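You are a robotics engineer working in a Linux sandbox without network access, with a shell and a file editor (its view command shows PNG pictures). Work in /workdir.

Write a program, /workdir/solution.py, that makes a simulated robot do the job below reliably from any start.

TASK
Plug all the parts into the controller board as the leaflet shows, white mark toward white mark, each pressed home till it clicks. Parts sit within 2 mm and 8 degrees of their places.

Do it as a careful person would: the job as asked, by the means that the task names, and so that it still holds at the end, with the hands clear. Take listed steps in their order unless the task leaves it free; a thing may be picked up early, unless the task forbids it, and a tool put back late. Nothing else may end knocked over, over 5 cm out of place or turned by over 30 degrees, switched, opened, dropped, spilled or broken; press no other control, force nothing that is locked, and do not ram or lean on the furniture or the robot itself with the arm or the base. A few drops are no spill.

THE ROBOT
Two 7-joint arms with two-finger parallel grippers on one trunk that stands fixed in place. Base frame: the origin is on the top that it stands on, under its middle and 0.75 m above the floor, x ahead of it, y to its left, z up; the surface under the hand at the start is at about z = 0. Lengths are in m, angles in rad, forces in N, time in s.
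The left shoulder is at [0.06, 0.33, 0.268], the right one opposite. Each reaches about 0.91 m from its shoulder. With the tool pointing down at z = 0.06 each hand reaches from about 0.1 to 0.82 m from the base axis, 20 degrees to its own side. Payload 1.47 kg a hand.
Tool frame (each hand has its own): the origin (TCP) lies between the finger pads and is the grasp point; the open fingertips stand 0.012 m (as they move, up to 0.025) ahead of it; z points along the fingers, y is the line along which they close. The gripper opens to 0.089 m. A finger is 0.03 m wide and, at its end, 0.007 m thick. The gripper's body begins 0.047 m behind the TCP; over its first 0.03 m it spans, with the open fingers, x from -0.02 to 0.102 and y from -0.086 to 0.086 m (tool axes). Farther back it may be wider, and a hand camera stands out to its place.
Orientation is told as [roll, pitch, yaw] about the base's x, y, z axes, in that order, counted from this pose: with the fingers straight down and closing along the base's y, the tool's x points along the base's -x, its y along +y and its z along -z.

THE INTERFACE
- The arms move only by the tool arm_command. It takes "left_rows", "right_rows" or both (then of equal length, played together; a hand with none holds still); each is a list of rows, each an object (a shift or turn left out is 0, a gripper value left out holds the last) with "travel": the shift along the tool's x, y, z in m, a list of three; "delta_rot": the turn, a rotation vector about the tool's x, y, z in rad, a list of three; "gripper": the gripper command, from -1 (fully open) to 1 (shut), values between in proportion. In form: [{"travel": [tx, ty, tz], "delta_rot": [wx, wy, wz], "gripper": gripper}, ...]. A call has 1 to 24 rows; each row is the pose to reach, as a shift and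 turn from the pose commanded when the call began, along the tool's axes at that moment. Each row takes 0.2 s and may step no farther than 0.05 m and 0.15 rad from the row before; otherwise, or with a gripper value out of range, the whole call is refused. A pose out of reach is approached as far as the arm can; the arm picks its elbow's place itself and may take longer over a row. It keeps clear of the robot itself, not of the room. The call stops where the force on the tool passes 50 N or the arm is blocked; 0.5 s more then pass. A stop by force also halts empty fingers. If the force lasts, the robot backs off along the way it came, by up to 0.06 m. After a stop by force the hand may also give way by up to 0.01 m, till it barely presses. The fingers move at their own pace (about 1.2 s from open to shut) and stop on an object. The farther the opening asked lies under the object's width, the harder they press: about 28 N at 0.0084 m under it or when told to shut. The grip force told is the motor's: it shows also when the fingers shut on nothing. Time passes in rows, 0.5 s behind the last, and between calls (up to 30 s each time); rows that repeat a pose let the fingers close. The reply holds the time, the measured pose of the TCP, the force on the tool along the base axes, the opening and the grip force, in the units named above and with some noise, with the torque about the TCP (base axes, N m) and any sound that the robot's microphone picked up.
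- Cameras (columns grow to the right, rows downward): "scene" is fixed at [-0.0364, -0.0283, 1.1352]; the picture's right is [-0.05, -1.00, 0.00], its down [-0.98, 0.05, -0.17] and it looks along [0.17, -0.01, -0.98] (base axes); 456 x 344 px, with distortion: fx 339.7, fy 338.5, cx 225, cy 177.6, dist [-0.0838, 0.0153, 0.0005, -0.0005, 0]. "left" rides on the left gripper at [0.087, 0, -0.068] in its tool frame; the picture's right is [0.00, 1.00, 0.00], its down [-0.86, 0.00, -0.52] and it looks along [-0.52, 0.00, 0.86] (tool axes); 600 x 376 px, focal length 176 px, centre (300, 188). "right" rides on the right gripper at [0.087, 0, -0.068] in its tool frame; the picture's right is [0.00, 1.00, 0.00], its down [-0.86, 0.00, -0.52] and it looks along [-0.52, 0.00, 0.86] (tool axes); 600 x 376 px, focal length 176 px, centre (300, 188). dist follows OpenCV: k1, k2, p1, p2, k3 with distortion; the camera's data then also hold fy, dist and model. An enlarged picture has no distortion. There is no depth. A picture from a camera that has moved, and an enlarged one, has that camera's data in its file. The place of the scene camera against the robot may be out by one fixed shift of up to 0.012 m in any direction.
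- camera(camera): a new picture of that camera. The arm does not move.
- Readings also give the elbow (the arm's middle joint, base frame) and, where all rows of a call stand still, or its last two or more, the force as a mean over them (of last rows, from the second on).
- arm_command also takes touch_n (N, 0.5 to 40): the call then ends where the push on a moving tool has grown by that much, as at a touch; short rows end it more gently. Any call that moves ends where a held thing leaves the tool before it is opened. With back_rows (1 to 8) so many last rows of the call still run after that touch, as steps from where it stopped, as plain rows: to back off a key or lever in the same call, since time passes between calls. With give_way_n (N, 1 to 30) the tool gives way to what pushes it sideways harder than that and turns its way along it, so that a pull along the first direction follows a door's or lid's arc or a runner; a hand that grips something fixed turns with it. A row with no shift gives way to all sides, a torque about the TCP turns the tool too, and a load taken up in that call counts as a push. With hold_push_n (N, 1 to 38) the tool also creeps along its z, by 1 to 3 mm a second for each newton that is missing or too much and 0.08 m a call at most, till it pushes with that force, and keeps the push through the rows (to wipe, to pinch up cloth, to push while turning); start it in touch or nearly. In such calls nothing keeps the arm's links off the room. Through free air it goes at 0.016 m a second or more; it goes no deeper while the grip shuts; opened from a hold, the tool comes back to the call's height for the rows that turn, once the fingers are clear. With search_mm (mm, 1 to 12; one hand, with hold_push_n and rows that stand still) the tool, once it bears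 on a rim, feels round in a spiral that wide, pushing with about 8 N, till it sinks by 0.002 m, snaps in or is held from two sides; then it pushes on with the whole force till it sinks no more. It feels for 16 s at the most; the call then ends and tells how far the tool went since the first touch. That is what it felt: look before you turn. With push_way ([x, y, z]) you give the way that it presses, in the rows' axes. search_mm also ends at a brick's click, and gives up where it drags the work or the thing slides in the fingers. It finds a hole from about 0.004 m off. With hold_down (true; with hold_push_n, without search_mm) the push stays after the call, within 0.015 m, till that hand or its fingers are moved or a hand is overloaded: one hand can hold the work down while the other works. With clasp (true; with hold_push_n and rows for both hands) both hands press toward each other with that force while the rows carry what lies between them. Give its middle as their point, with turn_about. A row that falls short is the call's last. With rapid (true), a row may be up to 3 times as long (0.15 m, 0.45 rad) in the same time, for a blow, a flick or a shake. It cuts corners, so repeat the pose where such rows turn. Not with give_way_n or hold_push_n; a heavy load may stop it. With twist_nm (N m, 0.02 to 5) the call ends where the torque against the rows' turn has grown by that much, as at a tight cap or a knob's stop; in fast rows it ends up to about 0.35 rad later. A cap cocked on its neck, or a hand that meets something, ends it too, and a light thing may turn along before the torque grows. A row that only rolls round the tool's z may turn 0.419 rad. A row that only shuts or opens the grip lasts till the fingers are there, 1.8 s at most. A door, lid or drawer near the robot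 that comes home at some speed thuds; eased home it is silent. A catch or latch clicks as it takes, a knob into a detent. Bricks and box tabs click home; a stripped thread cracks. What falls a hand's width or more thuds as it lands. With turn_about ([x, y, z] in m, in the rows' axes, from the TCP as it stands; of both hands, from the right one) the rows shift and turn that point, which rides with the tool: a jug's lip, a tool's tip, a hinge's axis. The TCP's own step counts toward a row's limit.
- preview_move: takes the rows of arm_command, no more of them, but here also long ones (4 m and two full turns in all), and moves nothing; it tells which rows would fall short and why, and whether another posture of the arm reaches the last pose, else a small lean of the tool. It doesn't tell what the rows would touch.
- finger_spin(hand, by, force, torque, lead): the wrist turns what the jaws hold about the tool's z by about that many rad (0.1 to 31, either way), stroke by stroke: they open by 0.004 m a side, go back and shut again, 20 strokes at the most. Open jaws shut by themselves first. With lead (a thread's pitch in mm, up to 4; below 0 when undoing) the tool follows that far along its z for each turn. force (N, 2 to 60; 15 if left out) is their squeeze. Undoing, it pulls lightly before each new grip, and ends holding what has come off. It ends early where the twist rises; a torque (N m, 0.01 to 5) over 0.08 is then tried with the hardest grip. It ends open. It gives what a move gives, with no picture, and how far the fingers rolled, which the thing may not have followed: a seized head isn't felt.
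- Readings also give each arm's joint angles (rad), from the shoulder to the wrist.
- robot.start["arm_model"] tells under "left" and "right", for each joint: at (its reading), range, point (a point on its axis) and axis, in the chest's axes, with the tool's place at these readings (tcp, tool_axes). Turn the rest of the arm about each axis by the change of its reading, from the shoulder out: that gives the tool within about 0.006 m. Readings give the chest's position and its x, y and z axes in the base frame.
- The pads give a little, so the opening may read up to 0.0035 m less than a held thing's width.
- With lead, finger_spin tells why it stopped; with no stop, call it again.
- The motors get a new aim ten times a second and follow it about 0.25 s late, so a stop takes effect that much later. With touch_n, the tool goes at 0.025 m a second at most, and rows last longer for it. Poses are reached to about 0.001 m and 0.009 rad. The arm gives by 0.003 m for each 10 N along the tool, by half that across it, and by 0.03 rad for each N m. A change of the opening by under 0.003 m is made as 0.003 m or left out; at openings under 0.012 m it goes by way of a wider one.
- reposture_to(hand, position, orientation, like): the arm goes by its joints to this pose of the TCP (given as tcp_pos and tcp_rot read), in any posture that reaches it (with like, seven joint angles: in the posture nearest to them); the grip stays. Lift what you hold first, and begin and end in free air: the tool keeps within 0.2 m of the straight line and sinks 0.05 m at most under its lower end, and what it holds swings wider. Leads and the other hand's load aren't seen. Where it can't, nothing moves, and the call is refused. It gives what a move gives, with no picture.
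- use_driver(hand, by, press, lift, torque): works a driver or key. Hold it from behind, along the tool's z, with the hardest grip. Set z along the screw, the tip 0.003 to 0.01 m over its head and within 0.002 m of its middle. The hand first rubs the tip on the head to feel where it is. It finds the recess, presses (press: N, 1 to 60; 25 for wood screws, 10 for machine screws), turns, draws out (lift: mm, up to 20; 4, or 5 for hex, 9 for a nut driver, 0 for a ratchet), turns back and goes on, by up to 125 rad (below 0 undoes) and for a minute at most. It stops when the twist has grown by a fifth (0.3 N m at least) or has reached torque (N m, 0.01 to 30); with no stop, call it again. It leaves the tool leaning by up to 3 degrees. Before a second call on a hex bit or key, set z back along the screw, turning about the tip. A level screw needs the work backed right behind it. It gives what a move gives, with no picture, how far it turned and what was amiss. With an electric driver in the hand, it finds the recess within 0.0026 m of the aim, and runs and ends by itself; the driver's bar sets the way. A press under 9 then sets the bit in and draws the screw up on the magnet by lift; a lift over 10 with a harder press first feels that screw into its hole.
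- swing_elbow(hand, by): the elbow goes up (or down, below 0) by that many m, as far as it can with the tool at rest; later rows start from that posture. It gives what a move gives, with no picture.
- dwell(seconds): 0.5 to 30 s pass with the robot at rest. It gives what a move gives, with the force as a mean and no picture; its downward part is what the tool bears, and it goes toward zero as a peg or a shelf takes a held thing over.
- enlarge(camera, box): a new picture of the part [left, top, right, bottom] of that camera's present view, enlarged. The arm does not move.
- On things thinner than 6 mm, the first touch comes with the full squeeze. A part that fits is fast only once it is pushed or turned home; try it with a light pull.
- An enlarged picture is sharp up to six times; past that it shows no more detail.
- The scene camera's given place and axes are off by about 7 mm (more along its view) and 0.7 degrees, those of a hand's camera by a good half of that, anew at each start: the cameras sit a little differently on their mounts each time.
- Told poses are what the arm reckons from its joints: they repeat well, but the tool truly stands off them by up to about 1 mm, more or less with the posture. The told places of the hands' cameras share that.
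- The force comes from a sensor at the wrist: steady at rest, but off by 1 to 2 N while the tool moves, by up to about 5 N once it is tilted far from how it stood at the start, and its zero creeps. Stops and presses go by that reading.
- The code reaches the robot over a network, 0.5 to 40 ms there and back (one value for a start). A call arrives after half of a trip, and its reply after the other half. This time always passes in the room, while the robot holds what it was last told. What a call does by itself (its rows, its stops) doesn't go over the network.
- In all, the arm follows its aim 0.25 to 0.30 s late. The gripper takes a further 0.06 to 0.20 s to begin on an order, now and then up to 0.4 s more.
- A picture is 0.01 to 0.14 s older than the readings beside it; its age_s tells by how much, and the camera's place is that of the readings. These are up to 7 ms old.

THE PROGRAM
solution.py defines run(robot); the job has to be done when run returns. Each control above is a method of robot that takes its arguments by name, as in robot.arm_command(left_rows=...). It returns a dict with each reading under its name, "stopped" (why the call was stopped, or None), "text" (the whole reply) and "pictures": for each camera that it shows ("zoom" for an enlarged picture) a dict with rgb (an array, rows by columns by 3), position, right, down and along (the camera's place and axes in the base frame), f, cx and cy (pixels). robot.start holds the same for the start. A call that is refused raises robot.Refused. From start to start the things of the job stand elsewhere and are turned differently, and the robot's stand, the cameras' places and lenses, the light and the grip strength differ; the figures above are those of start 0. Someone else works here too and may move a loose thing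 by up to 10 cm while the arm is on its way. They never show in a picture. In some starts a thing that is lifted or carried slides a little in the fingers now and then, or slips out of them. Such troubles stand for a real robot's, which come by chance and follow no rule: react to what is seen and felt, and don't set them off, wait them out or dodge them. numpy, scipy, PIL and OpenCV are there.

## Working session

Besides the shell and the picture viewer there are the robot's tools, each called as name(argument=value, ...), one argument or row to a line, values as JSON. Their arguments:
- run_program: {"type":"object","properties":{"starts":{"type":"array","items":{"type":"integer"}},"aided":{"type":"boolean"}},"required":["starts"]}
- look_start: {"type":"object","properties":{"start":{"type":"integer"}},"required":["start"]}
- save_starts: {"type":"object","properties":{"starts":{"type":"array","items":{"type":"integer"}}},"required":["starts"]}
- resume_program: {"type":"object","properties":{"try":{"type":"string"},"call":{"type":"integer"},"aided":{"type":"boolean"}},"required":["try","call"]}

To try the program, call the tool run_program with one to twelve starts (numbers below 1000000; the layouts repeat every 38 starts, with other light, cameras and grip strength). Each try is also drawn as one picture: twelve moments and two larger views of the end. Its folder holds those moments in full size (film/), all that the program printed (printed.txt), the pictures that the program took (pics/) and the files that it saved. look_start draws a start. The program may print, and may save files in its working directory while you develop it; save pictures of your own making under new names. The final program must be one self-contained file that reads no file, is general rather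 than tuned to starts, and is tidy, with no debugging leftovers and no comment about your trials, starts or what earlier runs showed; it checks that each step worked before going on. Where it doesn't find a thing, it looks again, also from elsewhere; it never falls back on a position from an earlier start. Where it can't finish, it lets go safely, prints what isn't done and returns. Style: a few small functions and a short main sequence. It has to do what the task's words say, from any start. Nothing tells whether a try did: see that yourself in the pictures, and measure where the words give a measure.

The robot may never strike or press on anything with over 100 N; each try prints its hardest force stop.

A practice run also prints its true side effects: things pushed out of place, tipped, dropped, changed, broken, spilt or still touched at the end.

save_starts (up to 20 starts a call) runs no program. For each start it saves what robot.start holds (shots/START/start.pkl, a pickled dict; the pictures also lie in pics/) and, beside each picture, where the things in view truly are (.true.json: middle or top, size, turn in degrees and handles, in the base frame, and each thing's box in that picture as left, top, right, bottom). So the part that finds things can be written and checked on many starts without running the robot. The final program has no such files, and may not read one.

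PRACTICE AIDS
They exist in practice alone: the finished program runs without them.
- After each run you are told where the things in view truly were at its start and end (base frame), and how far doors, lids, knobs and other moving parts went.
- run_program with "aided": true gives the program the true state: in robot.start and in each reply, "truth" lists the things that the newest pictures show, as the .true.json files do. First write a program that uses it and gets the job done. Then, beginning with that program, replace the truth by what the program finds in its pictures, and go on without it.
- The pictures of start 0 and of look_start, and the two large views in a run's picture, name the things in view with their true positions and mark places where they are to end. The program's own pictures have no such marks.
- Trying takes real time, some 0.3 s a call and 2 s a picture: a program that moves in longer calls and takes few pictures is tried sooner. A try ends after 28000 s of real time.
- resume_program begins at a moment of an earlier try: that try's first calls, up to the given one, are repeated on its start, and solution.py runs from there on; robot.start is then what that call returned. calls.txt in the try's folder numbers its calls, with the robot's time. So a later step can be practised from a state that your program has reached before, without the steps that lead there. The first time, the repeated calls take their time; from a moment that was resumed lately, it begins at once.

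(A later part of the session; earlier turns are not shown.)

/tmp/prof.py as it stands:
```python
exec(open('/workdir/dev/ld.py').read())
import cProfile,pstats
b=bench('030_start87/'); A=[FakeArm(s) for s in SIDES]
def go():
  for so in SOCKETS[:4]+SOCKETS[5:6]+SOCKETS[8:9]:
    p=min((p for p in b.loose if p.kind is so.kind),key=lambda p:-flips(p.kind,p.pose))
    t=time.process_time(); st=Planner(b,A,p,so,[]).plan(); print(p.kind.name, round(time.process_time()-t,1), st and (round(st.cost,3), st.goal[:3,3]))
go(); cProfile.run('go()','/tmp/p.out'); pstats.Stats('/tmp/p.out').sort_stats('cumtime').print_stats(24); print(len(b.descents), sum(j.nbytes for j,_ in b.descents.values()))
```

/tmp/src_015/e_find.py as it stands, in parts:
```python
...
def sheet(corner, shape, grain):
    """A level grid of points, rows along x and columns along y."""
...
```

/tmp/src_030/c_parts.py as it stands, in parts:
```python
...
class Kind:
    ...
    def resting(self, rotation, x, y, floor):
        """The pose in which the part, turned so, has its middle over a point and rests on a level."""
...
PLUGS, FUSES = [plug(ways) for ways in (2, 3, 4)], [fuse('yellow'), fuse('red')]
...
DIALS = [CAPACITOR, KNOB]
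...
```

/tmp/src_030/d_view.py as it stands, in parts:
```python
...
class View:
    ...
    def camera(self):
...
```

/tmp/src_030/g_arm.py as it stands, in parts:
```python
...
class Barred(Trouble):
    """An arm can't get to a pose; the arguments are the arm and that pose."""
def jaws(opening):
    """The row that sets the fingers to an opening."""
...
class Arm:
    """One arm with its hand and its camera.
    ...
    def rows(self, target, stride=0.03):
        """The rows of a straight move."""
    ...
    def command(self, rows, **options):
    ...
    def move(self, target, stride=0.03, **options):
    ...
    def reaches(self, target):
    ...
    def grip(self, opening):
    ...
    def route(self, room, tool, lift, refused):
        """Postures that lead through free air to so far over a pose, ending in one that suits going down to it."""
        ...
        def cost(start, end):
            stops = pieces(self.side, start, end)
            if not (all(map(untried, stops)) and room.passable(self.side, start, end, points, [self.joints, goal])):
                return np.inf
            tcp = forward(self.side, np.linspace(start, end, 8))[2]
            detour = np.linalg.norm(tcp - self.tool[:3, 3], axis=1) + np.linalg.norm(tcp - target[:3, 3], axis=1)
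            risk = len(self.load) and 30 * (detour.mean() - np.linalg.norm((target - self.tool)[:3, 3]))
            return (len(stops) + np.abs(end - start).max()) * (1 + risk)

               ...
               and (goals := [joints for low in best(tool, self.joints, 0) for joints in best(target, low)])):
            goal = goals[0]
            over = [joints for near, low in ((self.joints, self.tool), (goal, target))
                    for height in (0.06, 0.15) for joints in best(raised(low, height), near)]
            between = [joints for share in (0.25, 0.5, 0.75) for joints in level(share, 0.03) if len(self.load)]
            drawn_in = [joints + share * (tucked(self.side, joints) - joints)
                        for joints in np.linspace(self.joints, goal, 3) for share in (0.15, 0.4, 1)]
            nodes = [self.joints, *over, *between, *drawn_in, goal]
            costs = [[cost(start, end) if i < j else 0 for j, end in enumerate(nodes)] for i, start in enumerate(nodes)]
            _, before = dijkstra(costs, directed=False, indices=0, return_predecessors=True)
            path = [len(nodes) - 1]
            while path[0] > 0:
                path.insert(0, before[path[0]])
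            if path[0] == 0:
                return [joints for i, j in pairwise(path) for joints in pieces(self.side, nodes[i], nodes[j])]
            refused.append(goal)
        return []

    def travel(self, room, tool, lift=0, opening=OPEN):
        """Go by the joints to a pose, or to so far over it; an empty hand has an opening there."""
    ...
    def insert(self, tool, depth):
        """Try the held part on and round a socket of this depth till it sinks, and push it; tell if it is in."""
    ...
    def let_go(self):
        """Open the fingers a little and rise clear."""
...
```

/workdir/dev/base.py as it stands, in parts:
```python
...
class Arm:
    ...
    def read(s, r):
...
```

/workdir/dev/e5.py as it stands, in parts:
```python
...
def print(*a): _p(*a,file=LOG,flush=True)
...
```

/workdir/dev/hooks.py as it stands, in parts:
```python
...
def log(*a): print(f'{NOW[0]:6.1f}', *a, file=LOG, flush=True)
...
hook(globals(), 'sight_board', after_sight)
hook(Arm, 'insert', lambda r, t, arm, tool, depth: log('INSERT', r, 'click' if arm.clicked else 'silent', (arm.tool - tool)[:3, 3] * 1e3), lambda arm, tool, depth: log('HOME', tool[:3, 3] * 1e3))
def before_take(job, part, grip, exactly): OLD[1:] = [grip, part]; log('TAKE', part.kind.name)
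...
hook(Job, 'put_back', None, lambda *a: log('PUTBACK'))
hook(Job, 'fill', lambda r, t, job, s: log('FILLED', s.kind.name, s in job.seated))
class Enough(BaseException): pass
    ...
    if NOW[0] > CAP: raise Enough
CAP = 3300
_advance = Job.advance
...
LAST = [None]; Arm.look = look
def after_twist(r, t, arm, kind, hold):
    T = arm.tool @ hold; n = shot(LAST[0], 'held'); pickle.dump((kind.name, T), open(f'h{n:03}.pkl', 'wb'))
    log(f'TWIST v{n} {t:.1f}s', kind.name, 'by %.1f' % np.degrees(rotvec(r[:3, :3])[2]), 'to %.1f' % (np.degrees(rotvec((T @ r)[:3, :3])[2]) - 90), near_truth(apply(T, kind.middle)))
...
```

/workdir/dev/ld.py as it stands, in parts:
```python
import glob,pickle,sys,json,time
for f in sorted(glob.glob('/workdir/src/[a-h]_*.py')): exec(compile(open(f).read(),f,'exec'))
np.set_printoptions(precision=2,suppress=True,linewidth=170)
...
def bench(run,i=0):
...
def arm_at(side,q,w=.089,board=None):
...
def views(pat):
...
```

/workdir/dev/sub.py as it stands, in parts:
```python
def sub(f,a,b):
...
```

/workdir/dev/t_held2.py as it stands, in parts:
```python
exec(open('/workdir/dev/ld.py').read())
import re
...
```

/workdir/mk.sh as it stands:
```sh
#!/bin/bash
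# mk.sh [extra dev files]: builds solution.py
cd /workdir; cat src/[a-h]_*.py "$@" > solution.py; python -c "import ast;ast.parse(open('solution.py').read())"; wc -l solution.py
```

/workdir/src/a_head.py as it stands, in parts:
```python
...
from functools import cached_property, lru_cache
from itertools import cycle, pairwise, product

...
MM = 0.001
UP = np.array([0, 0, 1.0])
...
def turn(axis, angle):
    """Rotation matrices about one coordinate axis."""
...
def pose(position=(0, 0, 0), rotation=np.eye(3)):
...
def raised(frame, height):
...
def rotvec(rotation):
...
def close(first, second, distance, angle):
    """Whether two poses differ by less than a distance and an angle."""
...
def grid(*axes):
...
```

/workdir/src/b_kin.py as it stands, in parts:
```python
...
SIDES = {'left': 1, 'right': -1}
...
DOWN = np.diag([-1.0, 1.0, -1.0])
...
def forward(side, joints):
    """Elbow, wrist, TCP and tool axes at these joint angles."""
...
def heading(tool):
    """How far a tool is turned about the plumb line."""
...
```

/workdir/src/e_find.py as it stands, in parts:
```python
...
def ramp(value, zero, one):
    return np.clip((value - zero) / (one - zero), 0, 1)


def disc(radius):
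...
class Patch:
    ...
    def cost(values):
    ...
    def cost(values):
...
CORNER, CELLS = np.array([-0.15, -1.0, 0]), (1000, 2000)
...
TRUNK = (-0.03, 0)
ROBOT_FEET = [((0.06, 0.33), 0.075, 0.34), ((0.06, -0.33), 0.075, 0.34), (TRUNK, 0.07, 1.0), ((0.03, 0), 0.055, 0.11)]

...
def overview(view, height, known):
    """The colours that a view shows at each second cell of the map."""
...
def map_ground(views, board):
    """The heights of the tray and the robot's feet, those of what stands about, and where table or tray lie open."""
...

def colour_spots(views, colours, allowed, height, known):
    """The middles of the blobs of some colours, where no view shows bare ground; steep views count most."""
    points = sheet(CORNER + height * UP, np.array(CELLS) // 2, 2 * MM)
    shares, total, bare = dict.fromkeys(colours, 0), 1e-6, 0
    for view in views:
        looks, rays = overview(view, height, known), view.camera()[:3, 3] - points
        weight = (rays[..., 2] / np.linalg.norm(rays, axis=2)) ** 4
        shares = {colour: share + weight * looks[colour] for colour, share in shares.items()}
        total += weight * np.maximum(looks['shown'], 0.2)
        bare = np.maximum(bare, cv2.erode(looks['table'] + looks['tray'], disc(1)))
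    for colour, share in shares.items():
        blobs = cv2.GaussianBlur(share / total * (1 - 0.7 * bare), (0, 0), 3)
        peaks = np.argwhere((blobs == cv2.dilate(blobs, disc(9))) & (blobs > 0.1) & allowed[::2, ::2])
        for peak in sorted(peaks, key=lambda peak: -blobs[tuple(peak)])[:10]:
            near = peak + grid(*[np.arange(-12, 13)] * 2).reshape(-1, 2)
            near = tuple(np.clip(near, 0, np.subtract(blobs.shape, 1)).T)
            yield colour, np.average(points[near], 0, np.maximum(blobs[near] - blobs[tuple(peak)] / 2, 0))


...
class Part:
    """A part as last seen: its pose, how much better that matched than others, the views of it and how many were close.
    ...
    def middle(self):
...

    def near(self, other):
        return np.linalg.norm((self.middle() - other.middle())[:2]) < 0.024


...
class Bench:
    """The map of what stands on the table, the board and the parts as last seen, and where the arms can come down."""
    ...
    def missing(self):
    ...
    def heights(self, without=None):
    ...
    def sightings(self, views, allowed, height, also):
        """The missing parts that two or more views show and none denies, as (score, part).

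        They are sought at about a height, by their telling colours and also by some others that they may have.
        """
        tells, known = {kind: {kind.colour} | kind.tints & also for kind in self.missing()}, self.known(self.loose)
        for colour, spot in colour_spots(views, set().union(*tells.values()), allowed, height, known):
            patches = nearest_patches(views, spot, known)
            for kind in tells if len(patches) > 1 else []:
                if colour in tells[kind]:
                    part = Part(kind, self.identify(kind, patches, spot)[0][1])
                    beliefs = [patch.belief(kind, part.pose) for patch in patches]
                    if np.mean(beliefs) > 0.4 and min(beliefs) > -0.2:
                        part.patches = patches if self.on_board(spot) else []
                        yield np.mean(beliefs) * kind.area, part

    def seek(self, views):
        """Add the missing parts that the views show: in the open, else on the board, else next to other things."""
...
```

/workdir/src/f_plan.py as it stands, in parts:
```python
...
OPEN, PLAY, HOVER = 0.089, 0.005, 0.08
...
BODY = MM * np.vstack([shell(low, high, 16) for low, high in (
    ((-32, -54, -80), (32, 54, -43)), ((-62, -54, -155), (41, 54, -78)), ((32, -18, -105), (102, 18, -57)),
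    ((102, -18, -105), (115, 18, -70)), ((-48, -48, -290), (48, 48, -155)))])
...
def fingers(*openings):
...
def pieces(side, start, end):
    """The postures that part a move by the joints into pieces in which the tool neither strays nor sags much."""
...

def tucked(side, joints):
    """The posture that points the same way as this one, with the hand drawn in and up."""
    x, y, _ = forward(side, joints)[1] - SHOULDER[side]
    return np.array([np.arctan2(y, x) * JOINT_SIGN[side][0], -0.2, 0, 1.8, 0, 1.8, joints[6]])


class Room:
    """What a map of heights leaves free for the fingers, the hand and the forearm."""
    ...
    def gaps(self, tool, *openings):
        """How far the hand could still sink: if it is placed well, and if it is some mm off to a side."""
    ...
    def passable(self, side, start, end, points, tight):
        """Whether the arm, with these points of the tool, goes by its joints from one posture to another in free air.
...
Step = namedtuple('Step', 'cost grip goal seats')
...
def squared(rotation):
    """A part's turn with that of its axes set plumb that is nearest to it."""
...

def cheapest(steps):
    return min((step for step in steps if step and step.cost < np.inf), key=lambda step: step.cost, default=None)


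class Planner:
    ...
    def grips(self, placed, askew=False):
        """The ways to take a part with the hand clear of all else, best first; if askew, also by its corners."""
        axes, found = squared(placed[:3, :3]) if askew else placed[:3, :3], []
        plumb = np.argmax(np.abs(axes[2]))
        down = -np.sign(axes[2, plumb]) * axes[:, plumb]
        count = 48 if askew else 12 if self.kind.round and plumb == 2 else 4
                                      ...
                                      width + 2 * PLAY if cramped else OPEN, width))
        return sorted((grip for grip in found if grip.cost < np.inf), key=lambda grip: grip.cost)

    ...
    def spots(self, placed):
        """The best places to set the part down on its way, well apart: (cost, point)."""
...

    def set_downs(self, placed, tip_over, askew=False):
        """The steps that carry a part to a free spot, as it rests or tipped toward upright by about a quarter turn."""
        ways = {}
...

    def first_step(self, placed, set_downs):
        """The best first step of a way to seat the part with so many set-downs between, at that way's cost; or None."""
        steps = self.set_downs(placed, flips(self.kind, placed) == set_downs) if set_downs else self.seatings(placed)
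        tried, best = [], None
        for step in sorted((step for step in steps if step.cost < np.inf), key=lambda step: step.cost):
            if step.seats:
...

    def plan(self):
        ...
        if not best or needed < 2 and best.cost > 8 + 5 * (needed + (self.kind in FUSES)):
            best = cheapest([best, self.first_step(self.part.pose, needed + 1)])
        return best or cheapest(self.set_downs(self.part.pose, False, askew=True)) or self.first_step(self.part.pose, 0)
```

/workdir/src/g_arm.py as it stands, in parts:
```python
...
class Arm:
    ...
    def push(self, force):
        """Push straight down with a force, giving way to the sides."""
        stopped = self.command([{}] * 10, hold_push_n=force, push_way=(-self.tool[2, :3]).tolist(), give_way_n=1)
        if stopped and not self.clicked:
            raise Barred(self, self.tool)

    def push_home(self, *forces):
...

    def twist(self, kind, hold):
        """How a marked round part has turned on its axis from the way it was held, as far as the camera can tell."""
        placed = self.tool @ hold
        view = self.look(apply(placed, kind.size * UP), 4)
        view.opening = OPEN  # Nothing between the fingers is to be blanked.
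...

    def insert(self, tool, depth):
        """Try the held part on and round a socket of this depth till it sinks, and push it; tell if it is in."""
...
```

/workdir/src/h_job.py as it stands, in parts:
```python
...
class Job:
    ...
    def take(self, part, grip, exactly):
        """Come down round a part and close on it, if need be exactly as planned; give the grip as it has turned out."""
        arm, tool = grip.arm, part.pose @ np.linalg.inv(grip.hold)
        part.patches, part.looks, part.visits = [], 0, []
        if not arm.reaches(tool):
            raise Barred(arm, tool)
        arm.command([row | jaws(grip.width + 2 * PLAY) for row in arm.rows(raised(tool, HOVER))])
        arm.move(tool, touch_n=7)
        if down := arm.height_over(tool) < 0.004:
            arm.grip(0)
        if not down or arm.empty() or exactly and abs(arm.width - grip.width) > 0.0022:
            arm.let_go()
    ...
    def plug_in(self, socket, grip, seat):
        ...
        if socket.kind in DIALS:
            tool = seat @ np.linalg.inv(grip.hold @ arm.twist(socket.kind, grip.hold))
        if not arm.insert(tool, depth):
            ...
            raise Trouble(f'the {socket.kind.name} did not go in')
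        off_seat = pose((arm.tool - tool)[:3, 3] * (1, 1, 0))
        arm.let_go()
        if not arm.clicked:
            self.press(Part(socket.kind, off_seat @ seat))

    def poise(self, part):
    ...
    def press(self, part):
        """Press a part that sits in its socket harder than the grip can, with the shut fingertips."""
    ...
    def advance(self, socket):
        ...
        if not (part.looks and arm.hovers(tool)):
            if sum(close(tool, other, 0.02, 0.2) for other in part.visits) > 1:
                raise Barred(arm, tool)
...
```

```bash
cd /workdir && echo 93; W=150 ./lg.sh 030_start93 585 1142 | grep -E " P[0-9]+|!! adv|SEEK|FOUND|PLAN|TAKE|INSERT|PRESS|HOME" | sed 's/stops so far.*//' | head -70
```

```text
93
586.7 HOME [338.9 -88.7 44.6]
593.2 #289 r [338.6 -88.5 48.6] F [-2.5 -2.4 12.6] w 28.8 P7} 
595.8 #290 r [338.7 -88.4 47.9] F [0.5 -1. 14.9] w 28.8 P14} 
598.4 #291 r [337.8 -88.7 46.7] F [0.9 -0.7 1.1] w 28.8 P27} stopped in row 10 (right hand): the force on the tool passed its limit at 70 N (the readi
616.1 !! advance Barred ([337.8 -88.7 46.7] tilt 40 yaw -0)
616.1 PLAN 0.9s yellow fuse right c 11.6 w 29.5 ([414.4 -509. 31.2] tilt 34 yaw -3) -> SEAT ([337.3 -88.7 54.8] tilt -53 yaw -180)
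625.7 PLAN 0.9s yellow fuse right c 10.0 w 29.5 ([414.8 -509.2 31.2] tilt 34 yaw -2) -> SEAT ([337.3 -88.7 54.8] tilt -53 yaw -180)
625.7 TAKE yellow fuse
662.6 !! advance Lost the board is not where it was
705.7 SEEK survey 100s 14 board [280.7 -30.7 17. ] missing []
705.7 PLAN 0.9s yellow fuse right c 11.2 w 27.5 ([424.1 -509.2 29.1] tilt -49 yaw 178) -> SEAT ([338.1 -88.8 44.6] tilt 38 yaw -0)
741.4 PLAN 0.7s yellow fuse right c 9.4 w 27.5 ([425.2 -510.2 29.1] tilt -49 yaw 177) -> SEAT ([338.1 -88.8 44.6] tilt 38 yaw -0)
741.4 TAKE yellow fuse
765.3 HOME [338.1 -89.2 45.1]
771.6 #444 r [338.2 -89. 50.4] F [1.4 1.1 4. ] w 28.8 P7} 
774.2 #445 r [337.5 -88.9 48. ] F [2.7 2. 8.4] w 28.8 P14} 
776.0 #446 r [337.7 -88.8 46.5] F [0.7 -0.6 2.3] w 28.8 P27} stopped in row 7 (right hand): the force on the tool passed its limit at 52 N (the readin
793.9 !! advance Barred ([337.7 -88.8 46.5] tilt 40 yaw -0)
793.9 PLAN 0.9s yellow fuse right c 12.1 w 29.5 ([415.1 -509.8 31.2] tilt 34 yaw -3) -> SEAT ([336.8 -89.2 54.8] tilt -53 yaw 180)
803.5 PLAN 0.7s yellow fuse right c 10.6 w 29.5 ([415.6 -509.8 31.2] tilt 34 yaw -3) -> SEAT ([336.8 -89.2 54.8] tilt -53 yaw 180)
803.5 TAKE yellow fuse
825.0 HOME [332.1 -88.2 55. ]
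831.6 #477 r [331.2 -88.1 61.7] F [0.8 1.2 5.3] w 29.9 P7} 
834.1 #478 r [330.7 -88. 61.3] F [0. 0. 14.6] w 29.9 P14} 
836.7 #479 r [330.7 -87.9 61.4] F [-0.5 -1. 12.3] w 29.9 P11} 
839.3 #480 r [330.4 -88.8 62.4] F [0.8 0.5 3.5] w 29.9 P3} 
843.7 #483 r [331.9 -88.4 56.4] F [-0.1 -0.1 23.1] w 29.9 P27} 
846.2 #484 r [332.9 -88.9 57.4] F [1.9 1. 12.8] w 29.9 P11} 
848.9 #485 r [333.4 -89.7 58.2] F [0.9 0.4 4.2] w 29.9 P3} 
850.9 INSERT True silent [1. -1.5 3.1]
853.2 PRESS top 76.35759999999999
865.5 !! advance Trouble the yellow fuse did not click
881.6 SEEK search 2s 14 board [280.1 -31.7 17. ] missing []
881.6 FOUND yellow fuse [397.5 -104.1 14.1] tilt 104 dir 12 up x m 0 TRUE yellow plug- err [0.5 -0.1 -0.9] yaw 102.0 tilt 110
881.6 PLAN 28.3s yellow fuse left c 18.6 w 29.5 ([414.3 -100.9 35.6] tilt 1 yaw 11) -> spot ([462.5 438.5 30.1] tilt 15 yaw 131)
934.9 PLAN 20.9s yellow fuse left c 19.0 w 27.5 ([400.9 -107.4 44.7] tilt 19 yaw 9) -> spot ([342. 325.6 39.9] tilt 37 yaw -110)
962.6 PLAN 13.5s yellow fuse left c 15.0 w 27.5 ([399.7 -107.3 42.7] tilt -17 yaw 12) -> spot ([471.6 423.5 32.5] tilt -0 yaw 103)
981.3 PLAN 24.6s yellow fuse left c 18.4 w 27.5 ([406.3 -107.4 42. ] tilt 12 yaw 11) -> spot ([469.8 429.6 34.1] tilt 30 yaw -108)
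1011.5 PLAN 26.3s yellow fuse left c 16.8 w 27.5 ([403.7 -108.2 41. ] tilt 19 yaw 11) -> spot ([340.5 322. 37.2] tilt 37 yaw -108)
1011.5 TAKE yellow fuse
1060.6 PLAN 0.8s yellow fuse left c 8.3 w 27.5 ([337.9 313.5 34.1] tilt -49 yaw -108) -> SEAT ([337.1 -90.2 44.6] tilt 38 yaw -1)
1075.8 PLAN 0.8s yellow fuse left c 9.0 w 27.5 ([338.1 309. 35.6] tilt -49 yaw -110) -> SEAT ([335.8 -90.2 47.6] tilt 38 yaw -1)
1085.9 PLAN 0.6s yellow fuse left c 6.9 w 27.5 ([338.4 312.9 34.1] tilt -49 yaw -111) -> SEAT ([337.1 -90.2 44.6] tilt 38 yaw -1)
1085.9 TAKE yellow fuse
1108.4 HOME [337.4 -90.5 44.6]
1114.5 #561 l [336.5 -89.7 51.5] F [-1. 1.6 7.2] w 28.8 P7} 
1117.1 #562 l [336.2 -89.5 49.1] F [0.1 1.4 13.5] w 28.8 P14} 
1119.6 #563 l [336. -89.6 46.3] F [0. 2.4 28. ] w 28.8 P27} 
1122.2 #564 l [336.4 -89.5 46.6] F [0. -0.2 12.1] w 28.8 P11} 
1124.7 #565 l [336.9 -90. 47.3] F [-0.1 0.6 5. ] w 28.8 P3} 
1127.4 INSERT True silent [-0.5 0.4 2.7]
1129.7 PRESS top 76.35759999999999
1140.0 #574 l [365.1 -90.2 75.3] F [0.3 0. 19.1] w 0.0 P20} heard: snap | 
1141.3 PLAN 28.7s red fuse left c 21.6 w 27.5 ([190. -427.4 38.7] tilt -49 yaw 56) -> spot ([469.2 431.6 34.1] tilt -45 yaw 117)
```

```bash
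cd /workdir && cat > dev/x8.py <<'EOF'


def run(robot):
    arms = [Arm(robot, s) for s in SIDES]; room = Room(np.zeros(CELLS, np.float32))
    L, R = arms
    L.travel(room, L.home)
    R.travel(room, pose((0.3, -0.34, 0.15), DOWN), opening=0.032)
    def ok(arm, tool):
        c = np.linalg.inv(arm.tool) @ tool
        t = robot.preview_move(**{f'{arm.side}_rows': [{'travel': c[:3, 3].tolist(), 'delta_rot': rotvec(c[:3, :3]).tolist()}]})['text']
        return '+' if 'fall short' not in t else 'o' if 'another posture of the arm reaches' in t else '-'
    def T(d, yaw, tilt, z):
        r = turn(2, np.radians(yaw)) @ turn(1, -np.radians(tilt)) @ DOWN
        return pose(np.array([0.06 + d * MM, -0.33, 0.011 + z * MM]) - 0.0247 * r[:, 2], r)
    def table(arm):
        for yaw, tilts in ((180, (0, 15, 30, 45)), (145, (15, 37)), (0, (-30, -45, -60)), (35, (-37, -52)), (90, (0, 30, -30)), (-90, (0,))):
            for tilt in tilts:
                print(arm.side, yaw, tilt, *[''.join(ok(arm, T(d, yaw, tilt, z)) for z in (0, 60, 80)) for d in (85, 97, 111, 125)])
    table(R)
    for d, yaw, tilt in ((97, 180, 37), (97, 35, -52), (97, 0, -60), (111, 180, 30)):
        try:
            R.travel(room, pose((0.1, 0, 0.03)) @ T(d, yaw, tilt, 80), opening=0.032)
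            R.travel(room, T(d, yaw, tilt, 0), HOVER, opening=0.032)
            p = R.reaches(T(d, yaw, tilt, 25)); R.move(T(d, yaw, tilt, 25), touch_n=7); z = R.tool[2, 3]
            R.move(T(d, yaw, tilt, 25))
            print(d, yaw, tilt, 'preview', p, 'slow', z, 'fast', R.tool[2, 3], T(d, yaw, tilt, 25)[2, 3])
            R.move(pose((0.06, 0, 0)) @ T(d, yaw, tilt, 80))
        except Trouble as e: print(d, yaw, tilt, type(e))
EOF
./mk.sh dev/x8.py; grep -E "TWIST|HOME|INSERT" runs/030_start113/log.txt | grep -A2 "TWIST.*capac" | cut -c1-160; grep -B6 -A3 -m1 "was blocked" runs/030_start57/log.txt | cut -c1-190
```

```text
1726 solution.py
1380.8 TWIST v39 0.7s capacitor by 0.0 to -89.8 TRUE smoothing ca err [-0.  -1.1  0.1] yaw -91.0 tilt 0
1380.8 HOME [358.9  65.5  49.8]
1401.5 INSERT True silent [-1.6 -0.1  2.4]
1527.8 TWIST v44 0.8s capacitor by -0.4 to -90.1 TRUE smoothing ca err [-0.1 -0.1  0. ] yaw -90.0 tilt 1
1527.8 HOME [369.9  16.4  50.1]
1547.8 INSERT True silent [-0.8  0.5  2.1]
2426.8 PLAN 4.8s capacitor right c 12.9 w 21.8 ([268.3 142.2  32.6] tilt -60 yaw 174) -> spot ([315.2 146.8  44.6] tilt 30 yaw -156)
2435.6   #961 rep l [407.  302.5 375.7] F [-0.9 -0.4  0.2] w 0.0  [ 0.1 -0.2 -0.   1.8 -0.   1.8  0.4]  head pan, tilt: [-0.215, 1.105]
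2439.0   #962 rep l [258.4 640.8 386.8] F [-0.9 -0.5  0.3] w 0.0  [-0.8 -0.2 -0.2  1.8 -0.1  1.8  2.8]  head pan, tilt: [-0.215, 1.105]
2441.2   #963 arm l [259.3 640.5 386.4] F [-1.  -0.3  0.2] w 88.7    head pan, tilt: [-0.215, 1.105]
2443.6   #964 rep r [ 428.5 -325.8  239. ] F [-0.7 -0.9  1.8] w 88.7  [ 0.   0.3  0.5  1.9 -0.7  2.   2.6]  head pan, tilt: [-0.215, 1.105]
2445.1   #965 rep r [413.4 -74.7 181.2] F [-0.8 -1.4  1.2] w 88.7  [ 0.3  0.7  1.1  1.9 -1.3  2.1  2.4]  head pan, tilt: [-0.215, 1.105]
2446.3   #966 rep r [321.4  66.  191.9] F [ 0.1 -1.1  0.7] w 88.7  [ 0.4  0.9  1.4  2.  -1.6  2.2  2.3]* stopped (right hand): the arm was blocked; the commanded pose is now the measured one
2446.3 !! advance Lost stopped (right hand): the arm was blocked; the commanded pose is now the measured one
2448.9   #967 rep r [ 436.  -356.1  252.9] F [-0.7 -1.4  2. ] w 88.7  [-0.1  0.3  0.5  1.9 -0.7  1.9  2.5]  head pan, tilt: [-0.215, 1.105] | stops so far: 1
2451.2   #968 rep r [ 261.  -639.9  385.9] F [ 0.5 -0.4  1.4] w 88.7  [-0.8 -0.2 -0.1  1.8 -0.1  1.8  2.8]  head pan, tilt: [-0.215, 1.105] | stops so far: 1
```

run_program(
  starts=[113],
  aided=true,
)

```text
start 113: the program ran to its end; ended at 57 s after 208 calls; force stops 0; side effects: none; picture: runs/031_start113/film.png
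truly, at the start (base frame, m): plug-in relay middle [0.342, 0.349, 0.016], turned 106.0 degrees; plug-in relay middle [0.347, 0.303, 0.016], turned -173.0 degrees; plug-in relay middle [0.419, -0.218, 0.016], turned 1.0 degrees; smoothing capacitor middle [0.383, -0.076, 0.016], turned 128.0 degrees; smoothing capacitor middle [0.328, -0.213, 0.016], turned 107.0 degrees; two-way terminal plug middle [0.376, 0.476, 0.013], turned 70.0 degrees; three-way terminal plug middle [0.262, 0.52, 0.013], turned -108.0 degrees; four-way terminal plug middle [0.398, -0.15, 0.013], turned 50.0 degrees; yellow plug-in fuse middle [0.493, 0.184, 0.005], turned -101.0 degrees; red plug-in fuse middle [0.179, -0.154, 0.009], turned -99.0 degrees; motor driver module middle [0.225, 0.519, 0.013], turned -84.0 degrees; processor module middle [0.127, -0.042, 0.008], turned -139.0 degrees; plug-in buzzer middle [0.35, -0.157, 0.015], turned 176.0 degrees; display module middle [0.242, 0.306, 0.014], turned 4.0 degrees; orange pointer knob middle [0.217, -0.256, 0.014], turned -115.0 degrees; orange pointer knob middle [0.436, 0.461, 0.014], turned 3.0 degrees
truly, at the end (base frame, m): plug-in relay middle [0.342, 0.349, 0.016], turned 106.0 degrees; plug-in relay middle [0.347, 0.303, 0.016], turned -173.0 degrees; plug-in relay middle [0.419, -0.218, 0.016], turned 1.0 degrees; smoothing capacitor middle [0.383, -0.076, 0.016], turned 128.0 degrees; smoothing capacitor middle [0.328, -0.213, 0.016], turned 107.0 degrees; two-way terminal plug middle [0.376, 0.476, 0.013], turned 70.0 degrees; three-way terminal plug middle [0.262, 0.52, 0.013], turned -108.0 degrees; four-way terminal plug middle [0.398, -0.15, 0.013], turned 50.0 degrees; yellow plug-in fuse middle [0.493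, 0.184, 0.005], turned -101.0 degrees; red plug-in fuse middle [0.179, -0.154, 0.009], turned -99.0 degrees; motor driver module middle [0.225, 0.519, 0.013], turned -84.0 degrees; processor module middle [0.127, -0.042, 0.008], turned -139.0 degrees; plug-in buzzer middle [0.35, -0.157, 0.015], turned 176.0 degrees; display module middle [0.242, 0.306, 0.014], turned 4.0 degrees; orange pointer knob middle [0.217, -0.256, 0.014], turned -115.0 degrees; orange pointer knob middle [0.436, 0.461, 0.014], turned 3.0 degrees
right 180 0 --- --- --- -oo
right 180 15 --- -oo ooo ooo
right 180 30 --o ooo ooo ooo
right 180 45 o-o ooo ooo ooo
right 145 15 --- --- ooo ooo
right 145 37 --- o-o ooo ooo
right 0 -30 --- --- -++ +++
right 0 -45 +-+ +++ +++ +++
right 0 -60 +-+ +++ +++ +++
right 35 -37 --- --+ +++ +++
right 35 -52 --- +-+ +++ +++
right 90 0 --- --- --- ---
right 90 30 --- --- --- ---
right 90 -30 --- --- --- ---
right -90 0 --- --- --- ---
97 180 37 preview True slow 0.0559 fast 0.0549 0.055726297098168134
97 35 -52 preview False slow 0.1018 fast 0.1019 0.051206838440543766
97 0 -60 preview True slow 0.0482 fast 0.0482 0.048350000000000004
111 180 30 preview True slow 0.0573 fast 0.0575 0.05739082747347564
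```

```bash
cd /workdir && W=120 ./lg.sh 030_start113 1527 1562 | grep -v REFUSED | head -22; cat > /tmp/fix.py <<'EOF'
exec(open('dev/sub.py').read())
sub('e_find.py', "((0.06, 0.33), 0.075, 0.34), ((0.06, -0.33), 0.075, 0.34)", "((0.06, 0.33), 0.08, 0.34), ((0.06, -0.33), 0.08, 0.34)")
sub('h_job.py', """        if not arm.reaches(tool):
            raise Barred(arm, tool)
        arm.command([row | jaws(grip.width + 2 * PLAY) for row in arm.rows(raised(tool, HOVER))])
""", """        arm.command([row | jaws(grip.width + 2 * PLAY) for row in arm.rows(raised(tool, HOVER))])
        if not arm.reaches(tool):
            raise Barred(arm, tool)
        part.patches, part.looks, part.visits = [], 0, []
""")
sub('h_job.py', """        arm, tool = grip.arm, part.pose @ np.linalg.inv(grip.hold)
        part.patches, part.looks, part.visits = [], 0, []
""", """        arm, tool = grip.arm, part.pose @ np.linalg.inv(grip.hold)
""")
sub('h_job.py', "if sum(close(tool, other, 0.02, 0.2) for other in part.visits) > 1:", "if part.looks > 2 and sum(close(tool, other, 0.02, 0.2) for other in part.visits) > 1:")
sub('e_find.py', '''"""The missing parts that two or more views show and none denies, as (score, part).''', '''"""The missing parts that two views show plainly, or that more show and none denies, as (score, part).''')
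sub('e_find.py', """                    if np.mean(beliefs) > 0.4 and min(beliefs) > -0.2:
""", """                    taken = any(part.near(other, 0.015) for other in self.loose)
                    if np.mean(beliefs) > 0.4 and (min(beliefs) > -0.2 or sorted(beliefs)[-2] > 1.2) and not taken:
""")
sub('e_find.py', """    def near(self, other):
        return np.linalg.norm((self.middle() - other.middle())[:2]) < 0.024
""", """    def near(self, other, distance=0.024):
        return np.linalg.norm((self.middle() - other.middle())[:2]) < distance
""")
# lazy route
sub('g_arm.py', """            if not (all(map(untried, stops)) and room.passable(self.side, start, end, points, [self.joints, goal])):
""", """            if not all(map(untried, stops)):
""")
sub('g_arm.py', """            costs = [[cost(start, end) if i < j else 0 for j, end in enumerate(nodes)] for i, start in enumerate(nodes)]
            _, before = dijkstra(costs, directed=False, indices=0, return_predecessors=True)
            path = [len(nodes) - 1]
            while path[0] > 0:
                path.insert(0, before[path[0]])
            if path[0] == 0:
                return [joints for i, j in pairwise(path) for joints in pieces(self.side, nodes[i], nodes[j])]
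""", """            if path := shortest(nodes, cost, lambda *ends: room.passable(self.side, *ends, points, [nodes[0], goal])):
                return [joints for start, end in pairwise(path) for joints in pieces(self.side, start, end)]
""")
sub('f_plan.py', '''def tucked(''', '''def shortest(nodes, cost, passable):
    """The cheapest path by passable links from the first node to the last, or None."""
    costs = np.array([[cost(start, end) if i < j else np.inf for j, end in enumerate(nodes)]
                      for i, start in enumerate(nodes)])
    checked = set()
    while True:
        _, before = dijkstra(costs, directed=False, indices=0, return_predecessors=True)
        path = [len(nodes) - 1]
        while path[0] > 0:
            path.insert(0, before[path[0]])
        if path[0] < 0:
            return None
        if not (links := {tuple(sorted(link)) for link in pairwise(path)} - checked):
            return [nodes[index] for index in path]
        checked |= links
        for i, j in links:
            if not passable(nodes[i], nodes[j]):
                costs[i, j] = np.inf


def tucked(''')
EOF
python /tmp/fix.py; cat > /tmp/t4.py <<'EOF'
import sys
src=sys.argv[1]
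exec(open('/workdir/dev/ld.py').read().replace('/workdir/src/',src+'/'))
import cProfile,pstats
r='030_start113'; b=bench(r+'/'); room=Room(b.heights())
L=[(s,np.array(q.split(),float),float(w)) for s,p,w,q in re.findall(r'rep (\w) \[(.*?)\] F \[.*?\] w (\S+) +\[(.*?)\]',open(f'/workdir/runs/{r}/log.txt').read()) if s=='l']
def go():
  for (s,q,w),(_,q2,_) in list(zip(L,L[3:]))[::8]:
    a=arm_at('left',q,w/1e3); P=a.route(room,pose(*forward('left',q2)[2:]),0,[]); print(len(P),round(float(np.sum(P)),2),end='; ')
t=time.process_time(); go(); print(time.process_time()-t)
if len(sys.argv)>2: cProfile.run('go()','/tmp/p2.out'); pstats.Stats('/tmp/p2.out').sort_stats('cumtime').print_stats(14)
EOF
timeout 100 python /tmp/t4.py /tmp/src_030 & timeout 100 python /tmp/t4.py /workdir/src p | cut -c1-200; wait
```

```text
1527.8 TWIST v44 0.8s capacitor by -0.4 to -90.1 TRUE smoothing ca err [-0.1 -0.1 0. ] yaw -90.0 tilt 1
1527.8 HOME [369.9 16.4 50.1]
1529.4 #623 l [369.8 16.2 58.1] F [0. 0.1 -0.3] w 21.6 T5} 
1531.2 #625 l [371. 17.4 56.9] F [0.1 -0.1 -0.5] w 21.6 T5} 
1532.7 #626 l [369.8 16.5 53.3] F [-0.3 0.1 -0.5] w 21.6 T4} TOUCH 
1535.3 #627 l [369.6 16.3 51.9] F [-0.1 -0.2 8.5] w 21.6 P7} 
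1537.9 #628 l [369.6 16.2 51.9] F [-0.5 0.3 13.8] w 21.6 P14} 
1540.4 #629 l [369.7 16.2 51.8] F [-0.8 0.4 26.3] w 21.6 P27} 
1543.0 #630 l [368.8 16.9 52.2] F [0.4 -1.4 9.6] w 21.6 P11} 
1545.6 #631 l [368.9 16.8 52.3] F [0.1 -0.4 3.2] w 21.6 P3} 
1546.9 #632 l [369.3 16.8 52.3] F [-0.3 -1.5 2. ] w 21.6 T4} TOUCH 
1547.8 #633 l [369.1 16.9 52.2] F [-0.3 -2.4 2.1] w 21.6 T4} TOUCH 
1547.8 INSERT True silent [-0.8 0.5 2.1]
1549.0 #634 l [368.8 18. 50.9] F [-1.6 -0.3 3. ] w 31.6 
1550.2 #635 l [368.3 17.6 129.9] F [-0.3 0.2 -0.3] w 31.6 
1550.2 PRESS top 80.95759999999999
1551.7 #636 l [368.5 17.5 130. ] F [0. -0.1 -0.2] w 0.0 
1553.4 #637 rep l [358.1 10.4 121.1] F [0.1 0.3 0. ] w 0.0 [0.4 0.1 0.5 2.3 -0. 0.8 -2.3] 
1555.2 #638 l [358.4 10.4 90.7] F [0.1 0.1 -0.2] w 0.0 T5} 
1557.6 #639 l [358.7 9.9 81.4] F [-0.1 0. 0.6] w 0.0 T4} TOUCH 
1560.2 #640 l [358.8 10. 80.2] F [-0.8 0.5 19.2] w 0.0 P20} heard: snap
1561.5 #641 l [355.4 12.3 149.8] F [0.1 0.1 -0.1] w 0.0 
1 6.59; 1 4.3; 1 1.4; 1 0.2; 1 5.1; 1 4.2; 1 2.19; 1 3.2; 2 10.7; 1 3.3; 1 3.5; 1 1.0; 1 1.8; 1 3.39; 0.736062515
1 6.59; 1 4.3; 1 1.4; 1 0.2; 1 5.1; 1 4.2; 1 2.19; 1 3.2; 2 10.7; 1 3.3; 1 3.5; 1 1.0; 1 1.8; 1 3.39; Sun Jan  3 03:07:15 2027    /tmp/p2.out

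         398924 function calls (397433 primitive calls) in 1.032 seconds

   Ordered by: cumulative time
   List reduced from 230 to 14 due to restriction <14>

   ncalls  tottime  percall  cumtime  percall filename:lineno(function)
        1    0.000    0.000    1.032    1.032 {built-in method builtins.exec}
        1    0.000    0.000    1.032    1.032 <string>:1(<module>)
        1    0.001    0.001    1.032    1.032 /tmp/t4.py:7(go)
       14    0.002    0.000    1.026    0.073 /workdir/src/g_arm.py:92(route)
       14    0.009    0.001    0.754    0.054 /workdir/src/f_plan.py:48(shortest)
     1443    0.030    0.000    0.641    0.000 /workdir/src/g_arm.py:101(cost)
     3264    0.132    0.000    0.396    0.000 /workdir/src/b_kin.py:13(forward)
1471/1457    0.033    0.000    0.352    0.000 /workdir/src/f_plan.py:39(pieces)
      126    0.013    0.000    0.242    0.002 /workdir/src/g_arm.py:97(best)
    23506    0.182    0.000    0.204    0.000 /workdir/src/a_head.py:25(turn)
      126    0.003    0.000    0.185    0.001 /workdir/src/f_plan.py:99(postures)
      126    0.042    0.000    0.100    0.001 /workdir/src/b_kin.py:24(inverse)
      140    0.011    0.000    0.092    0.001 /workdir/src/f_plan.py:91(forearm_gap)


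1 6.59; 1 4.3; 1 1.4; 1 0.2; 1 5.1; 1 4.2; 1 2.19; 1 3.2; 2 10.7; 1 3.3; 1 3.5; 1 1.0; 1 1.8; 1 3.39; 8.758934781999999
```

```bash
cd /workdir && cat > /tmp/fix2.py <<'EOF'
exec(open('dev/sub.py').read())
sub('g_arm.py', '''        """Push straight down with a force, giving way to the sides."""
        stopped = self.command([{}] * 10, hold_push_n=force, push_way=(-self.tool[2, :3]).tolist(), give_way_n=1)
        if stopped and not self.clicked:
            raise Barred(self, self.tool)
''', '''        """Push straight down with a force, giving way to the sides; a tool that leans far would jolt, so it creeps."""
        down = -self.tool[2, :3]
        if force > 14 and down[2] < 0.82:
            self.move(raised(self.tool, -0.012), 0.5 * MM, touch_n=force - 3)
        elif self.command([{}] * 10, hold_push_n=force, push_way=down.tolist(), give_way_n=1) and not self.clicked:
            raise Barred(self, self.tool)
''')
sub('g_arm.py', '''    def twist(self, kind, hold):
        """How a marked round part has turned on its axis from the way it was held, as far as the camera can tell."""
        placed = self.tool @ hold
''', '''    def twist(self, kind, placed):
        """How a marked round part is turned on its axis from a pose, as far as the camera can tell."""
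''')
sub('g_arm.py', '''    def insert(self, tool, depth):''', '''    def true_up(self, part, tool):
        """If a marked round part has turned in its socket, grip it again at this pose and turn it back."""
        twist = self.twist(part.kind, part.pose)
        if not close(twist, np.eye(4), MM, 0.07):
            if not self.move(tool, touch_n=7):
                self.grip(0)
                self.move(part.pose @ np.linalg.inv(part.pose @ twist) @ self.tool)
            self.let_go()

    def insert(self, tool, depth):''')
sub('h_job.py', "arm.twist(socket.kind, grip.hold))", "arm.twist(socket.kind, arm.tool @ grip.hold))")
sub('h_job.py', '''        off_seat = pose((arm.tool - tool)[:3, 3] * (1, 1, 0))
        arm.let_go()
        if not arm.clicked:
            self.press(Part(socket.kind, off_seat @ seat))
''', '''        part, tool = Part(socket.kind, pose((arm.tool - tool)[:3, 3] * (1, 1, 0)) @ seat), arm.tool
        arm.let_go()
        if not arm.clicked:
            if part.kind in DIALS:
                arm.true_up(part, tool)
            self.press(part)
''')
sub('a_head.py', "from itertools import cycle, pairwise, product", "from itertools import cycle, islice, pairwise, product")
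s=open('src/f_plan.py').read()
a=s.index('    def set_downs('); b=s.index('    def first_step(')
s=s[:a]+'''    def carries(self, placed, tip_over, askew):
        """The best ways to hold a part and set it down as it rests, or tipped toward upright: (cost, grip, pose)."""
        ways = {}
        for grip in self.grips(placed, askew):
            held, hand = np.linalg.inv(grip.hold), np.vstack([fingers(grip.width), BODY])
            if (key := (grip.arm, held[:3, :3].round(2).tobytes())) in ways:
                continue
            for sense, lean in product((1, -1), (0, 0.28)) if tip_over else [(0, 0)]:
                quarter, back = Rotation.from_rotvec(sense * np.outer((np.pi / 2, -lean), held[:3, 1])).as_matrix()
                rest = self.kind.resting(squared(placed[:3, :3] @ quarter) @ back, 0, 0, 0)
                tool, wobbly = rest @ held, self.kind in FUSES and abs(rest[2, 2]) > 0.7
                useful = not wobbly and (not tip_over or rest[2, 2] > placed[2, 2] + 0.5)
                if useful and (hand @ tool[2, :3]).min() + tool[2, 3] > 1.5 * MM:
                    cost = grip.cost + np.arccos(np.clip(-tool[2, 2], -1, 1)) * (1 if tip_over else 3) + 25 * lean
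                    ways.setdefault(key, (cost, grip, pose(rotation=turn(2, -heading(tool))) @ rest))
        return sorted(ways.values(), key=lambda way: way[0])[:6]

    def set_downs(self, placed, tip_over, askew=False):
        """The steps that carry a part to a free spot, roughly best first."""
        steps = []
        for (cost, grip, rest), (spot_cost, spot) in product(self.carries(placed, tip_over, askew), self.spots(placed)):
            goals = [pose(spot, spin) @ rest for spin in turn(2, np.arange(12) * np.pi / 6)]
            for goal, tool in zip(goals, goals @ np.linalg.inv(grip.hold)):
                effort, _ = self.effort(grip.arm, tool, grip.joints)
                steps.append(Step(cost + spot_cost + effort + goal[0, 2], grip, goal, False))
        for step in by_cost(steps):
            gap, safe_gap = self.room.gaps(step.goal @ np.linalg.inv(step.grip.hold), step.grip.width + 2 * PLAY)
            if gap > MM:
                yield step._replace(cost=step.cost + 2 * ramp(safe_gap, MM, -0.005))

'''+s[b:]
open('src/f_plan.py','w').write(s)
sub('f_plan.py', "for step in sorted((step for step in steps if step.cost < np.inf), key=lambda step: step.cost):", "for step in by_cost(islice(steps, 300)):")
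sub('f_plan.py', "return sorted((grip for grip in found if grip.cost < np.inf), key=lambda grip: grip.cost)", "return by_cost(found)")
sub('f_plan.py', '''def cheapest(steps):
    return min((step for step in steps if step and step.cost < np.inf), key=lambda step: step.cost, default=None)
''', '''def by_cost(options):
    return sorted((option for option in options if option and option.cost < np.inf), key=lambda option: option.cost)


def cheapest(steps):
    return next(iter(by_cost(steps)), None)
''')
sub('e_find.py', "    return np.clip((value - zero) / (one - zero), 0, 1)", "    return np.minimum(np.maximum((value - zero) / (one - zero), 0), 1)")
s=open('dev/hooks.py').read()
s=s.replace("def after_twist(r, t, arm, kind, hold):\n    T = arm.tool @ hold; n","def after_twist(r, t, arm, kind, T):\n    n").replace("CAP = 3300","CAP = 5000")
s=s.replace("(arm.tool - tool)[:3, 3] * 1e3), lambda arm","(arm.tool - tool)[:3, 3] * 1e3, np.degrees(rotvec(arm.tool[:3, :3] @ tool[:3, :3].T))), lambda arm")
s=s.replace("log('FILLED', s.kind.name, s in job.seated)","log('FILLED', s.kind.name, f'cpu {time.process_time():.0f}', time.strftime('%H:%M'), s in job.seated)")
open('dev/hooks.py','w').write(s)
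EOF
python /tmp/fix2.py && ./mk.sh dev/hooks.py && (timeout 200 python /tmp/prof.py | cut -c1-150 | sed 's/\/workdir\/src\///' | head -34) & cat > /tmp/mem.py <<'EOF'
exec(open('/workdir/dev/ld.py').read())
import resource
def m(t): print(t,resource.getrusage(0).ru_maxrss//1024,round(time.process_time()),flush=True)
m('start'); V=views('030_start68/survey66.pkl'); B=V[0].arm.board; m('views')
b=Bench(*map_ground(V,B),B,[]); m('map'); b.seek(V); m('seek'); print(len(b.loose),b.missing())
EOF
sleep 2; timeout 200 python /tmp/mem.py > /tmp/mem.txt; wait; cat /tmp/mem.txt
```

```text
1830 solution.py
2-way plug 25.8 (np.float64(14.55), array([0.47, 0.48, 0.  ]))
3-way plug 14.6 (np.float64(17.054), array([0.3 , 0.31, 0.01]))
4-way plug 20.1 (np.float64(18.657), array([ 0.33, -0.33,  0.01]))
yellow fuse 14.7 (np.float64(13.482), array([0.48, 0.47, 0.01]))
relay 11.4 (np.float64(19.023), array([ 0.44, -0.47,  0.01]))
capacitor 7.8 (np.float64(14.543), array([0.49, 0.48, 0.01]))
2-way plug 5.2 (np.float64(14.55), array([0.47, 0.48, 0.  ]))
3-way plug 8.9 (np.float64(17.054), array([0.3 , 0.31, 0.01]))
4-way plug 7.8 (np.float64(18.657), array([ 0.33, -0.33,  0.01]))
yellow fuse 5.0 (np.float64(13.482), array([0.48, 0.47, 0.01]))
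relay 5.0 (np.float64(19.023), array([ 0.44, -0.47,  0.01]))
capacitor 3.3 (np.float64(14.543), array([0.49, 0.48, 0.01]))
Sun Jan  3 03:10:43 2027    /tmp/p.out

         16502182 function calls (16300884 primitive calls) in 35.277 seconds

   Ordered by: cumulative time
   List reduced from 239 to 24 due to restriction <24>

   ncalls  tottime  percall  cumtime  percall filename:lineno(function)
        1    0.000    0.000   35.303   35.303 {built-in method builtins.exec}
        1    0.000    0.000   35.303   35.303 <string>:1(<module>)
        1    0.005    0.005   35.303   35.303 /tmp/prof.py:4(go)
        6    0.013    0.002   34.966    5.828 f_plan.py:304(plan)
   109/12    0.039    0.000   34.948    2.912 f_plan.py:289(first_step)
  360/202    0.001    0.000   34.853    0.173 f_plan.py:157(by_cost)
141053/493    0.185    0.000   34.853    0.071 {built-in method builtins.sorted}
75965/15500    0.059    0.000   34.836    0.002 f_plan.py:158(<genexpr>)
    11773    0.539    0.000   24.806    0.002 f_plan.py:276(set_downs)
      109    0.956    0.009   21.460    0.197 f_plan.py:204(grips)
       49    1.112    0.023   19.030    0.388 f_plan.py:259(carries)
    41762    2.128    0.000   14.822    0.000 f_plan.py:185(placings)
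    91724    0.389    0.000   13.396    0.000 f_plan.py:86(gaps)
   275172    3.457    0.000   10.127    0.000 f_plan.py:82(above)
start 97 1
views 148 1
map 262 4
seek 396 92
17 Counter()
```

```bash
cd /workdir && cat > /tmp/fix3.py <<'EOF'
exec(open('dev/sub.py').read())
sub('f_plan.py', '''    def first_step(self, placed, set_downs):
        """The best first step of a way to seat the part with so many set-downs between, at that way's cost; or None."""''',
'''    def first_step(self, placed, set_downs, best=None):
        """The first step of the best way to the seat with so many set-downs, at that way's cost; or the best so far."""''')
sub('f_plan.py', """        tried, best = [], None
""", """        tried = []
""")
sub('f_plan.py', "best = cheapest([best, self.first_step(self.part.pose, needed + 1)])", "best = self.first_step(self.part.pose, needed + 1, best)")
sub('e_find.py', '''def colour_spots(views, colours, allowed, height, known):
    """The middles of the blobs of some colours, where no view shows bare ground; steep views count most."""
    points = sheet(CORNER + height * UP, np.array(CELLS) // 2, 2 * MM)
    shares, total, bare = dict.fromkeys(colours, 0), 1e-6, 0
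    for view in views:
        looks, rays = overview(view, height, known), view.camera()[:3, 3] - points
        weight = (rays[..., 2] / np.linalg.norm(rays, axis=2)) ** 4
        shares = {colour: share + weight * looks[colour] for colour, share in shares.items()}
        total += weight * np.maximum(looks['shown'], 0.2)
        bare = np.maximum(bare, cv2.erode(looks['table'] + looks['tray'], disc(1)))
    for colour, share in shares.items():
        blobs = cv2.GaussianBlur(share / total * (1 - 0.7 * bare), (0, 0), 3)
''', '''def colour_maps(views, colours, height, known):
    """How much each second cell shows of some colours, if no view shows bare ground; steep views count most."""
    shares, total, bare = dict.fromkeys(colours, 0), 1e-6, 0
    for view in views:
        rays = np.float32(sheet(CORNER + height * UP - view.camera()[:3, 3], np.array(CELLS) // 2, 2 * MM))
        looks, weight = overview(view, height, known), (rays[..., 2] / np.linalg.norm(rays, axis=2)) ** 4
        for colour in colours:
            shares[colour] += weight * looks[colour]
        total += weight * np.maximum(looks['shown'], 0.2)
        bare = np.maximum(bare, cv2.erode(looks['table'] + looks['tray'], disc(1)))
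        del looks
    return {colour: cv2.GaussianBlur(share / total * (1 - 0.7 * bare), (0, 0), 3) for colour, share in shares.items()}


def colour_spots(views, colours, allowed, height, known):
    """The middles of the blobs of some colours at about a height."""
    for colour, blobs in colour_maps(views, colours, height, known).items():
''')
sub('e_find.py', """            near = peak + grid(*[np.arange(-12, 13)] * 2).reshape(-1, 2)
            near = tuple(np.clip(near, 0, np.subtract(blobs.shape, 1)).T)
            yield colour, np.average(points[near], 0, np.maximum(blobs[near] - blobs[tuple(peak)] / 2, 0))
""", """            near = np.clip(peak + grid(*[np.arange(-12, 13)] * 2).reshape(-1, 2), 0, np.subtract(blobs.shape, 1))
            middle = np.average(near, 0, np.maximum(blobs[tuple(near.T)] - blobs[tuple(peak)] / 2, 0))
            yield colour, CORNER + (*(2 * MM * middle), height)
""")
EOF
python /tmp/fix3.py && ./mk.sh dev/hooks.py && sed -i "s/^go(); cProfile.*/go()/" /tmp/prof.py && timeout 200 python /tmp/prof.py; sed -i "s/b.seek(V);/import cProfile,pstats; cProfile.run('b.seek(V)','\/tmp\/p3.out'); pstats.Stats('\/tmp\/p3.out').sort_stats('tottime').print_stats(8);/" /tmp/mem.py; timeout 200 python /tmp/mem.py | cut -c1-120; awk 'length($0)>120{print FILENAME":"FNR": "$0}' src/*.py
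```

```text
1835 solution.py
2-way plug 6.3 (np.float64(14.55), array([0.47, 0.48, 0.  ]))
3-way plug 11.2 (np.float64(17.054), array([0.3 , 0.31, 0.01]))
4-way plug 10.4 (np.float64(18.657), array([ 0.33, -0.33,  0.01]))
yellow fuse 4.0 (np.float64(13.482), array([0.48, 0.47, 0.01]))
relay 7.7 (np.float64(19.023), array([ 0.44, -0.47,  0.01]))
capacitor 4.3 (np.float64(14.543), array([0.49, 0.48, 0.01]))
start 97 1
views 148 1
map 281 3
Sun Jan  3 03:13:45 2027    /tmp/p3.out

         32840531 function calls (32839179 primitive calls) in 108.158 seconds

   Ordered by: internal time
   List reduced from 315 to 8 due to restriction <8>

   ncalls  tottime  percall  cumtime  percall filename:lineno(function)
   241319   11.063    0.000   21.207    0.000 /workdir/src/e_find.py:112(canvas)
   238442   10.732    0.000   73.628    0.000 /workdir/src/e_find.py:136(score)
   238591    9.767    0.000   43.934    0.000 /workdir/src/e_find.py:125(draw)
   208893    9.178    0.000   22.446    0.000 /workdir/src/e_find.py:168(moved)
  1436374    7.135    0.000    7.135    0.000 {method 'reduce' of 'numpy.ufunc' objects}
  1595210    4.501    0.000    4.501    0.000 {fillConvexPoly}


seek 322 111
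17 Counter()
```

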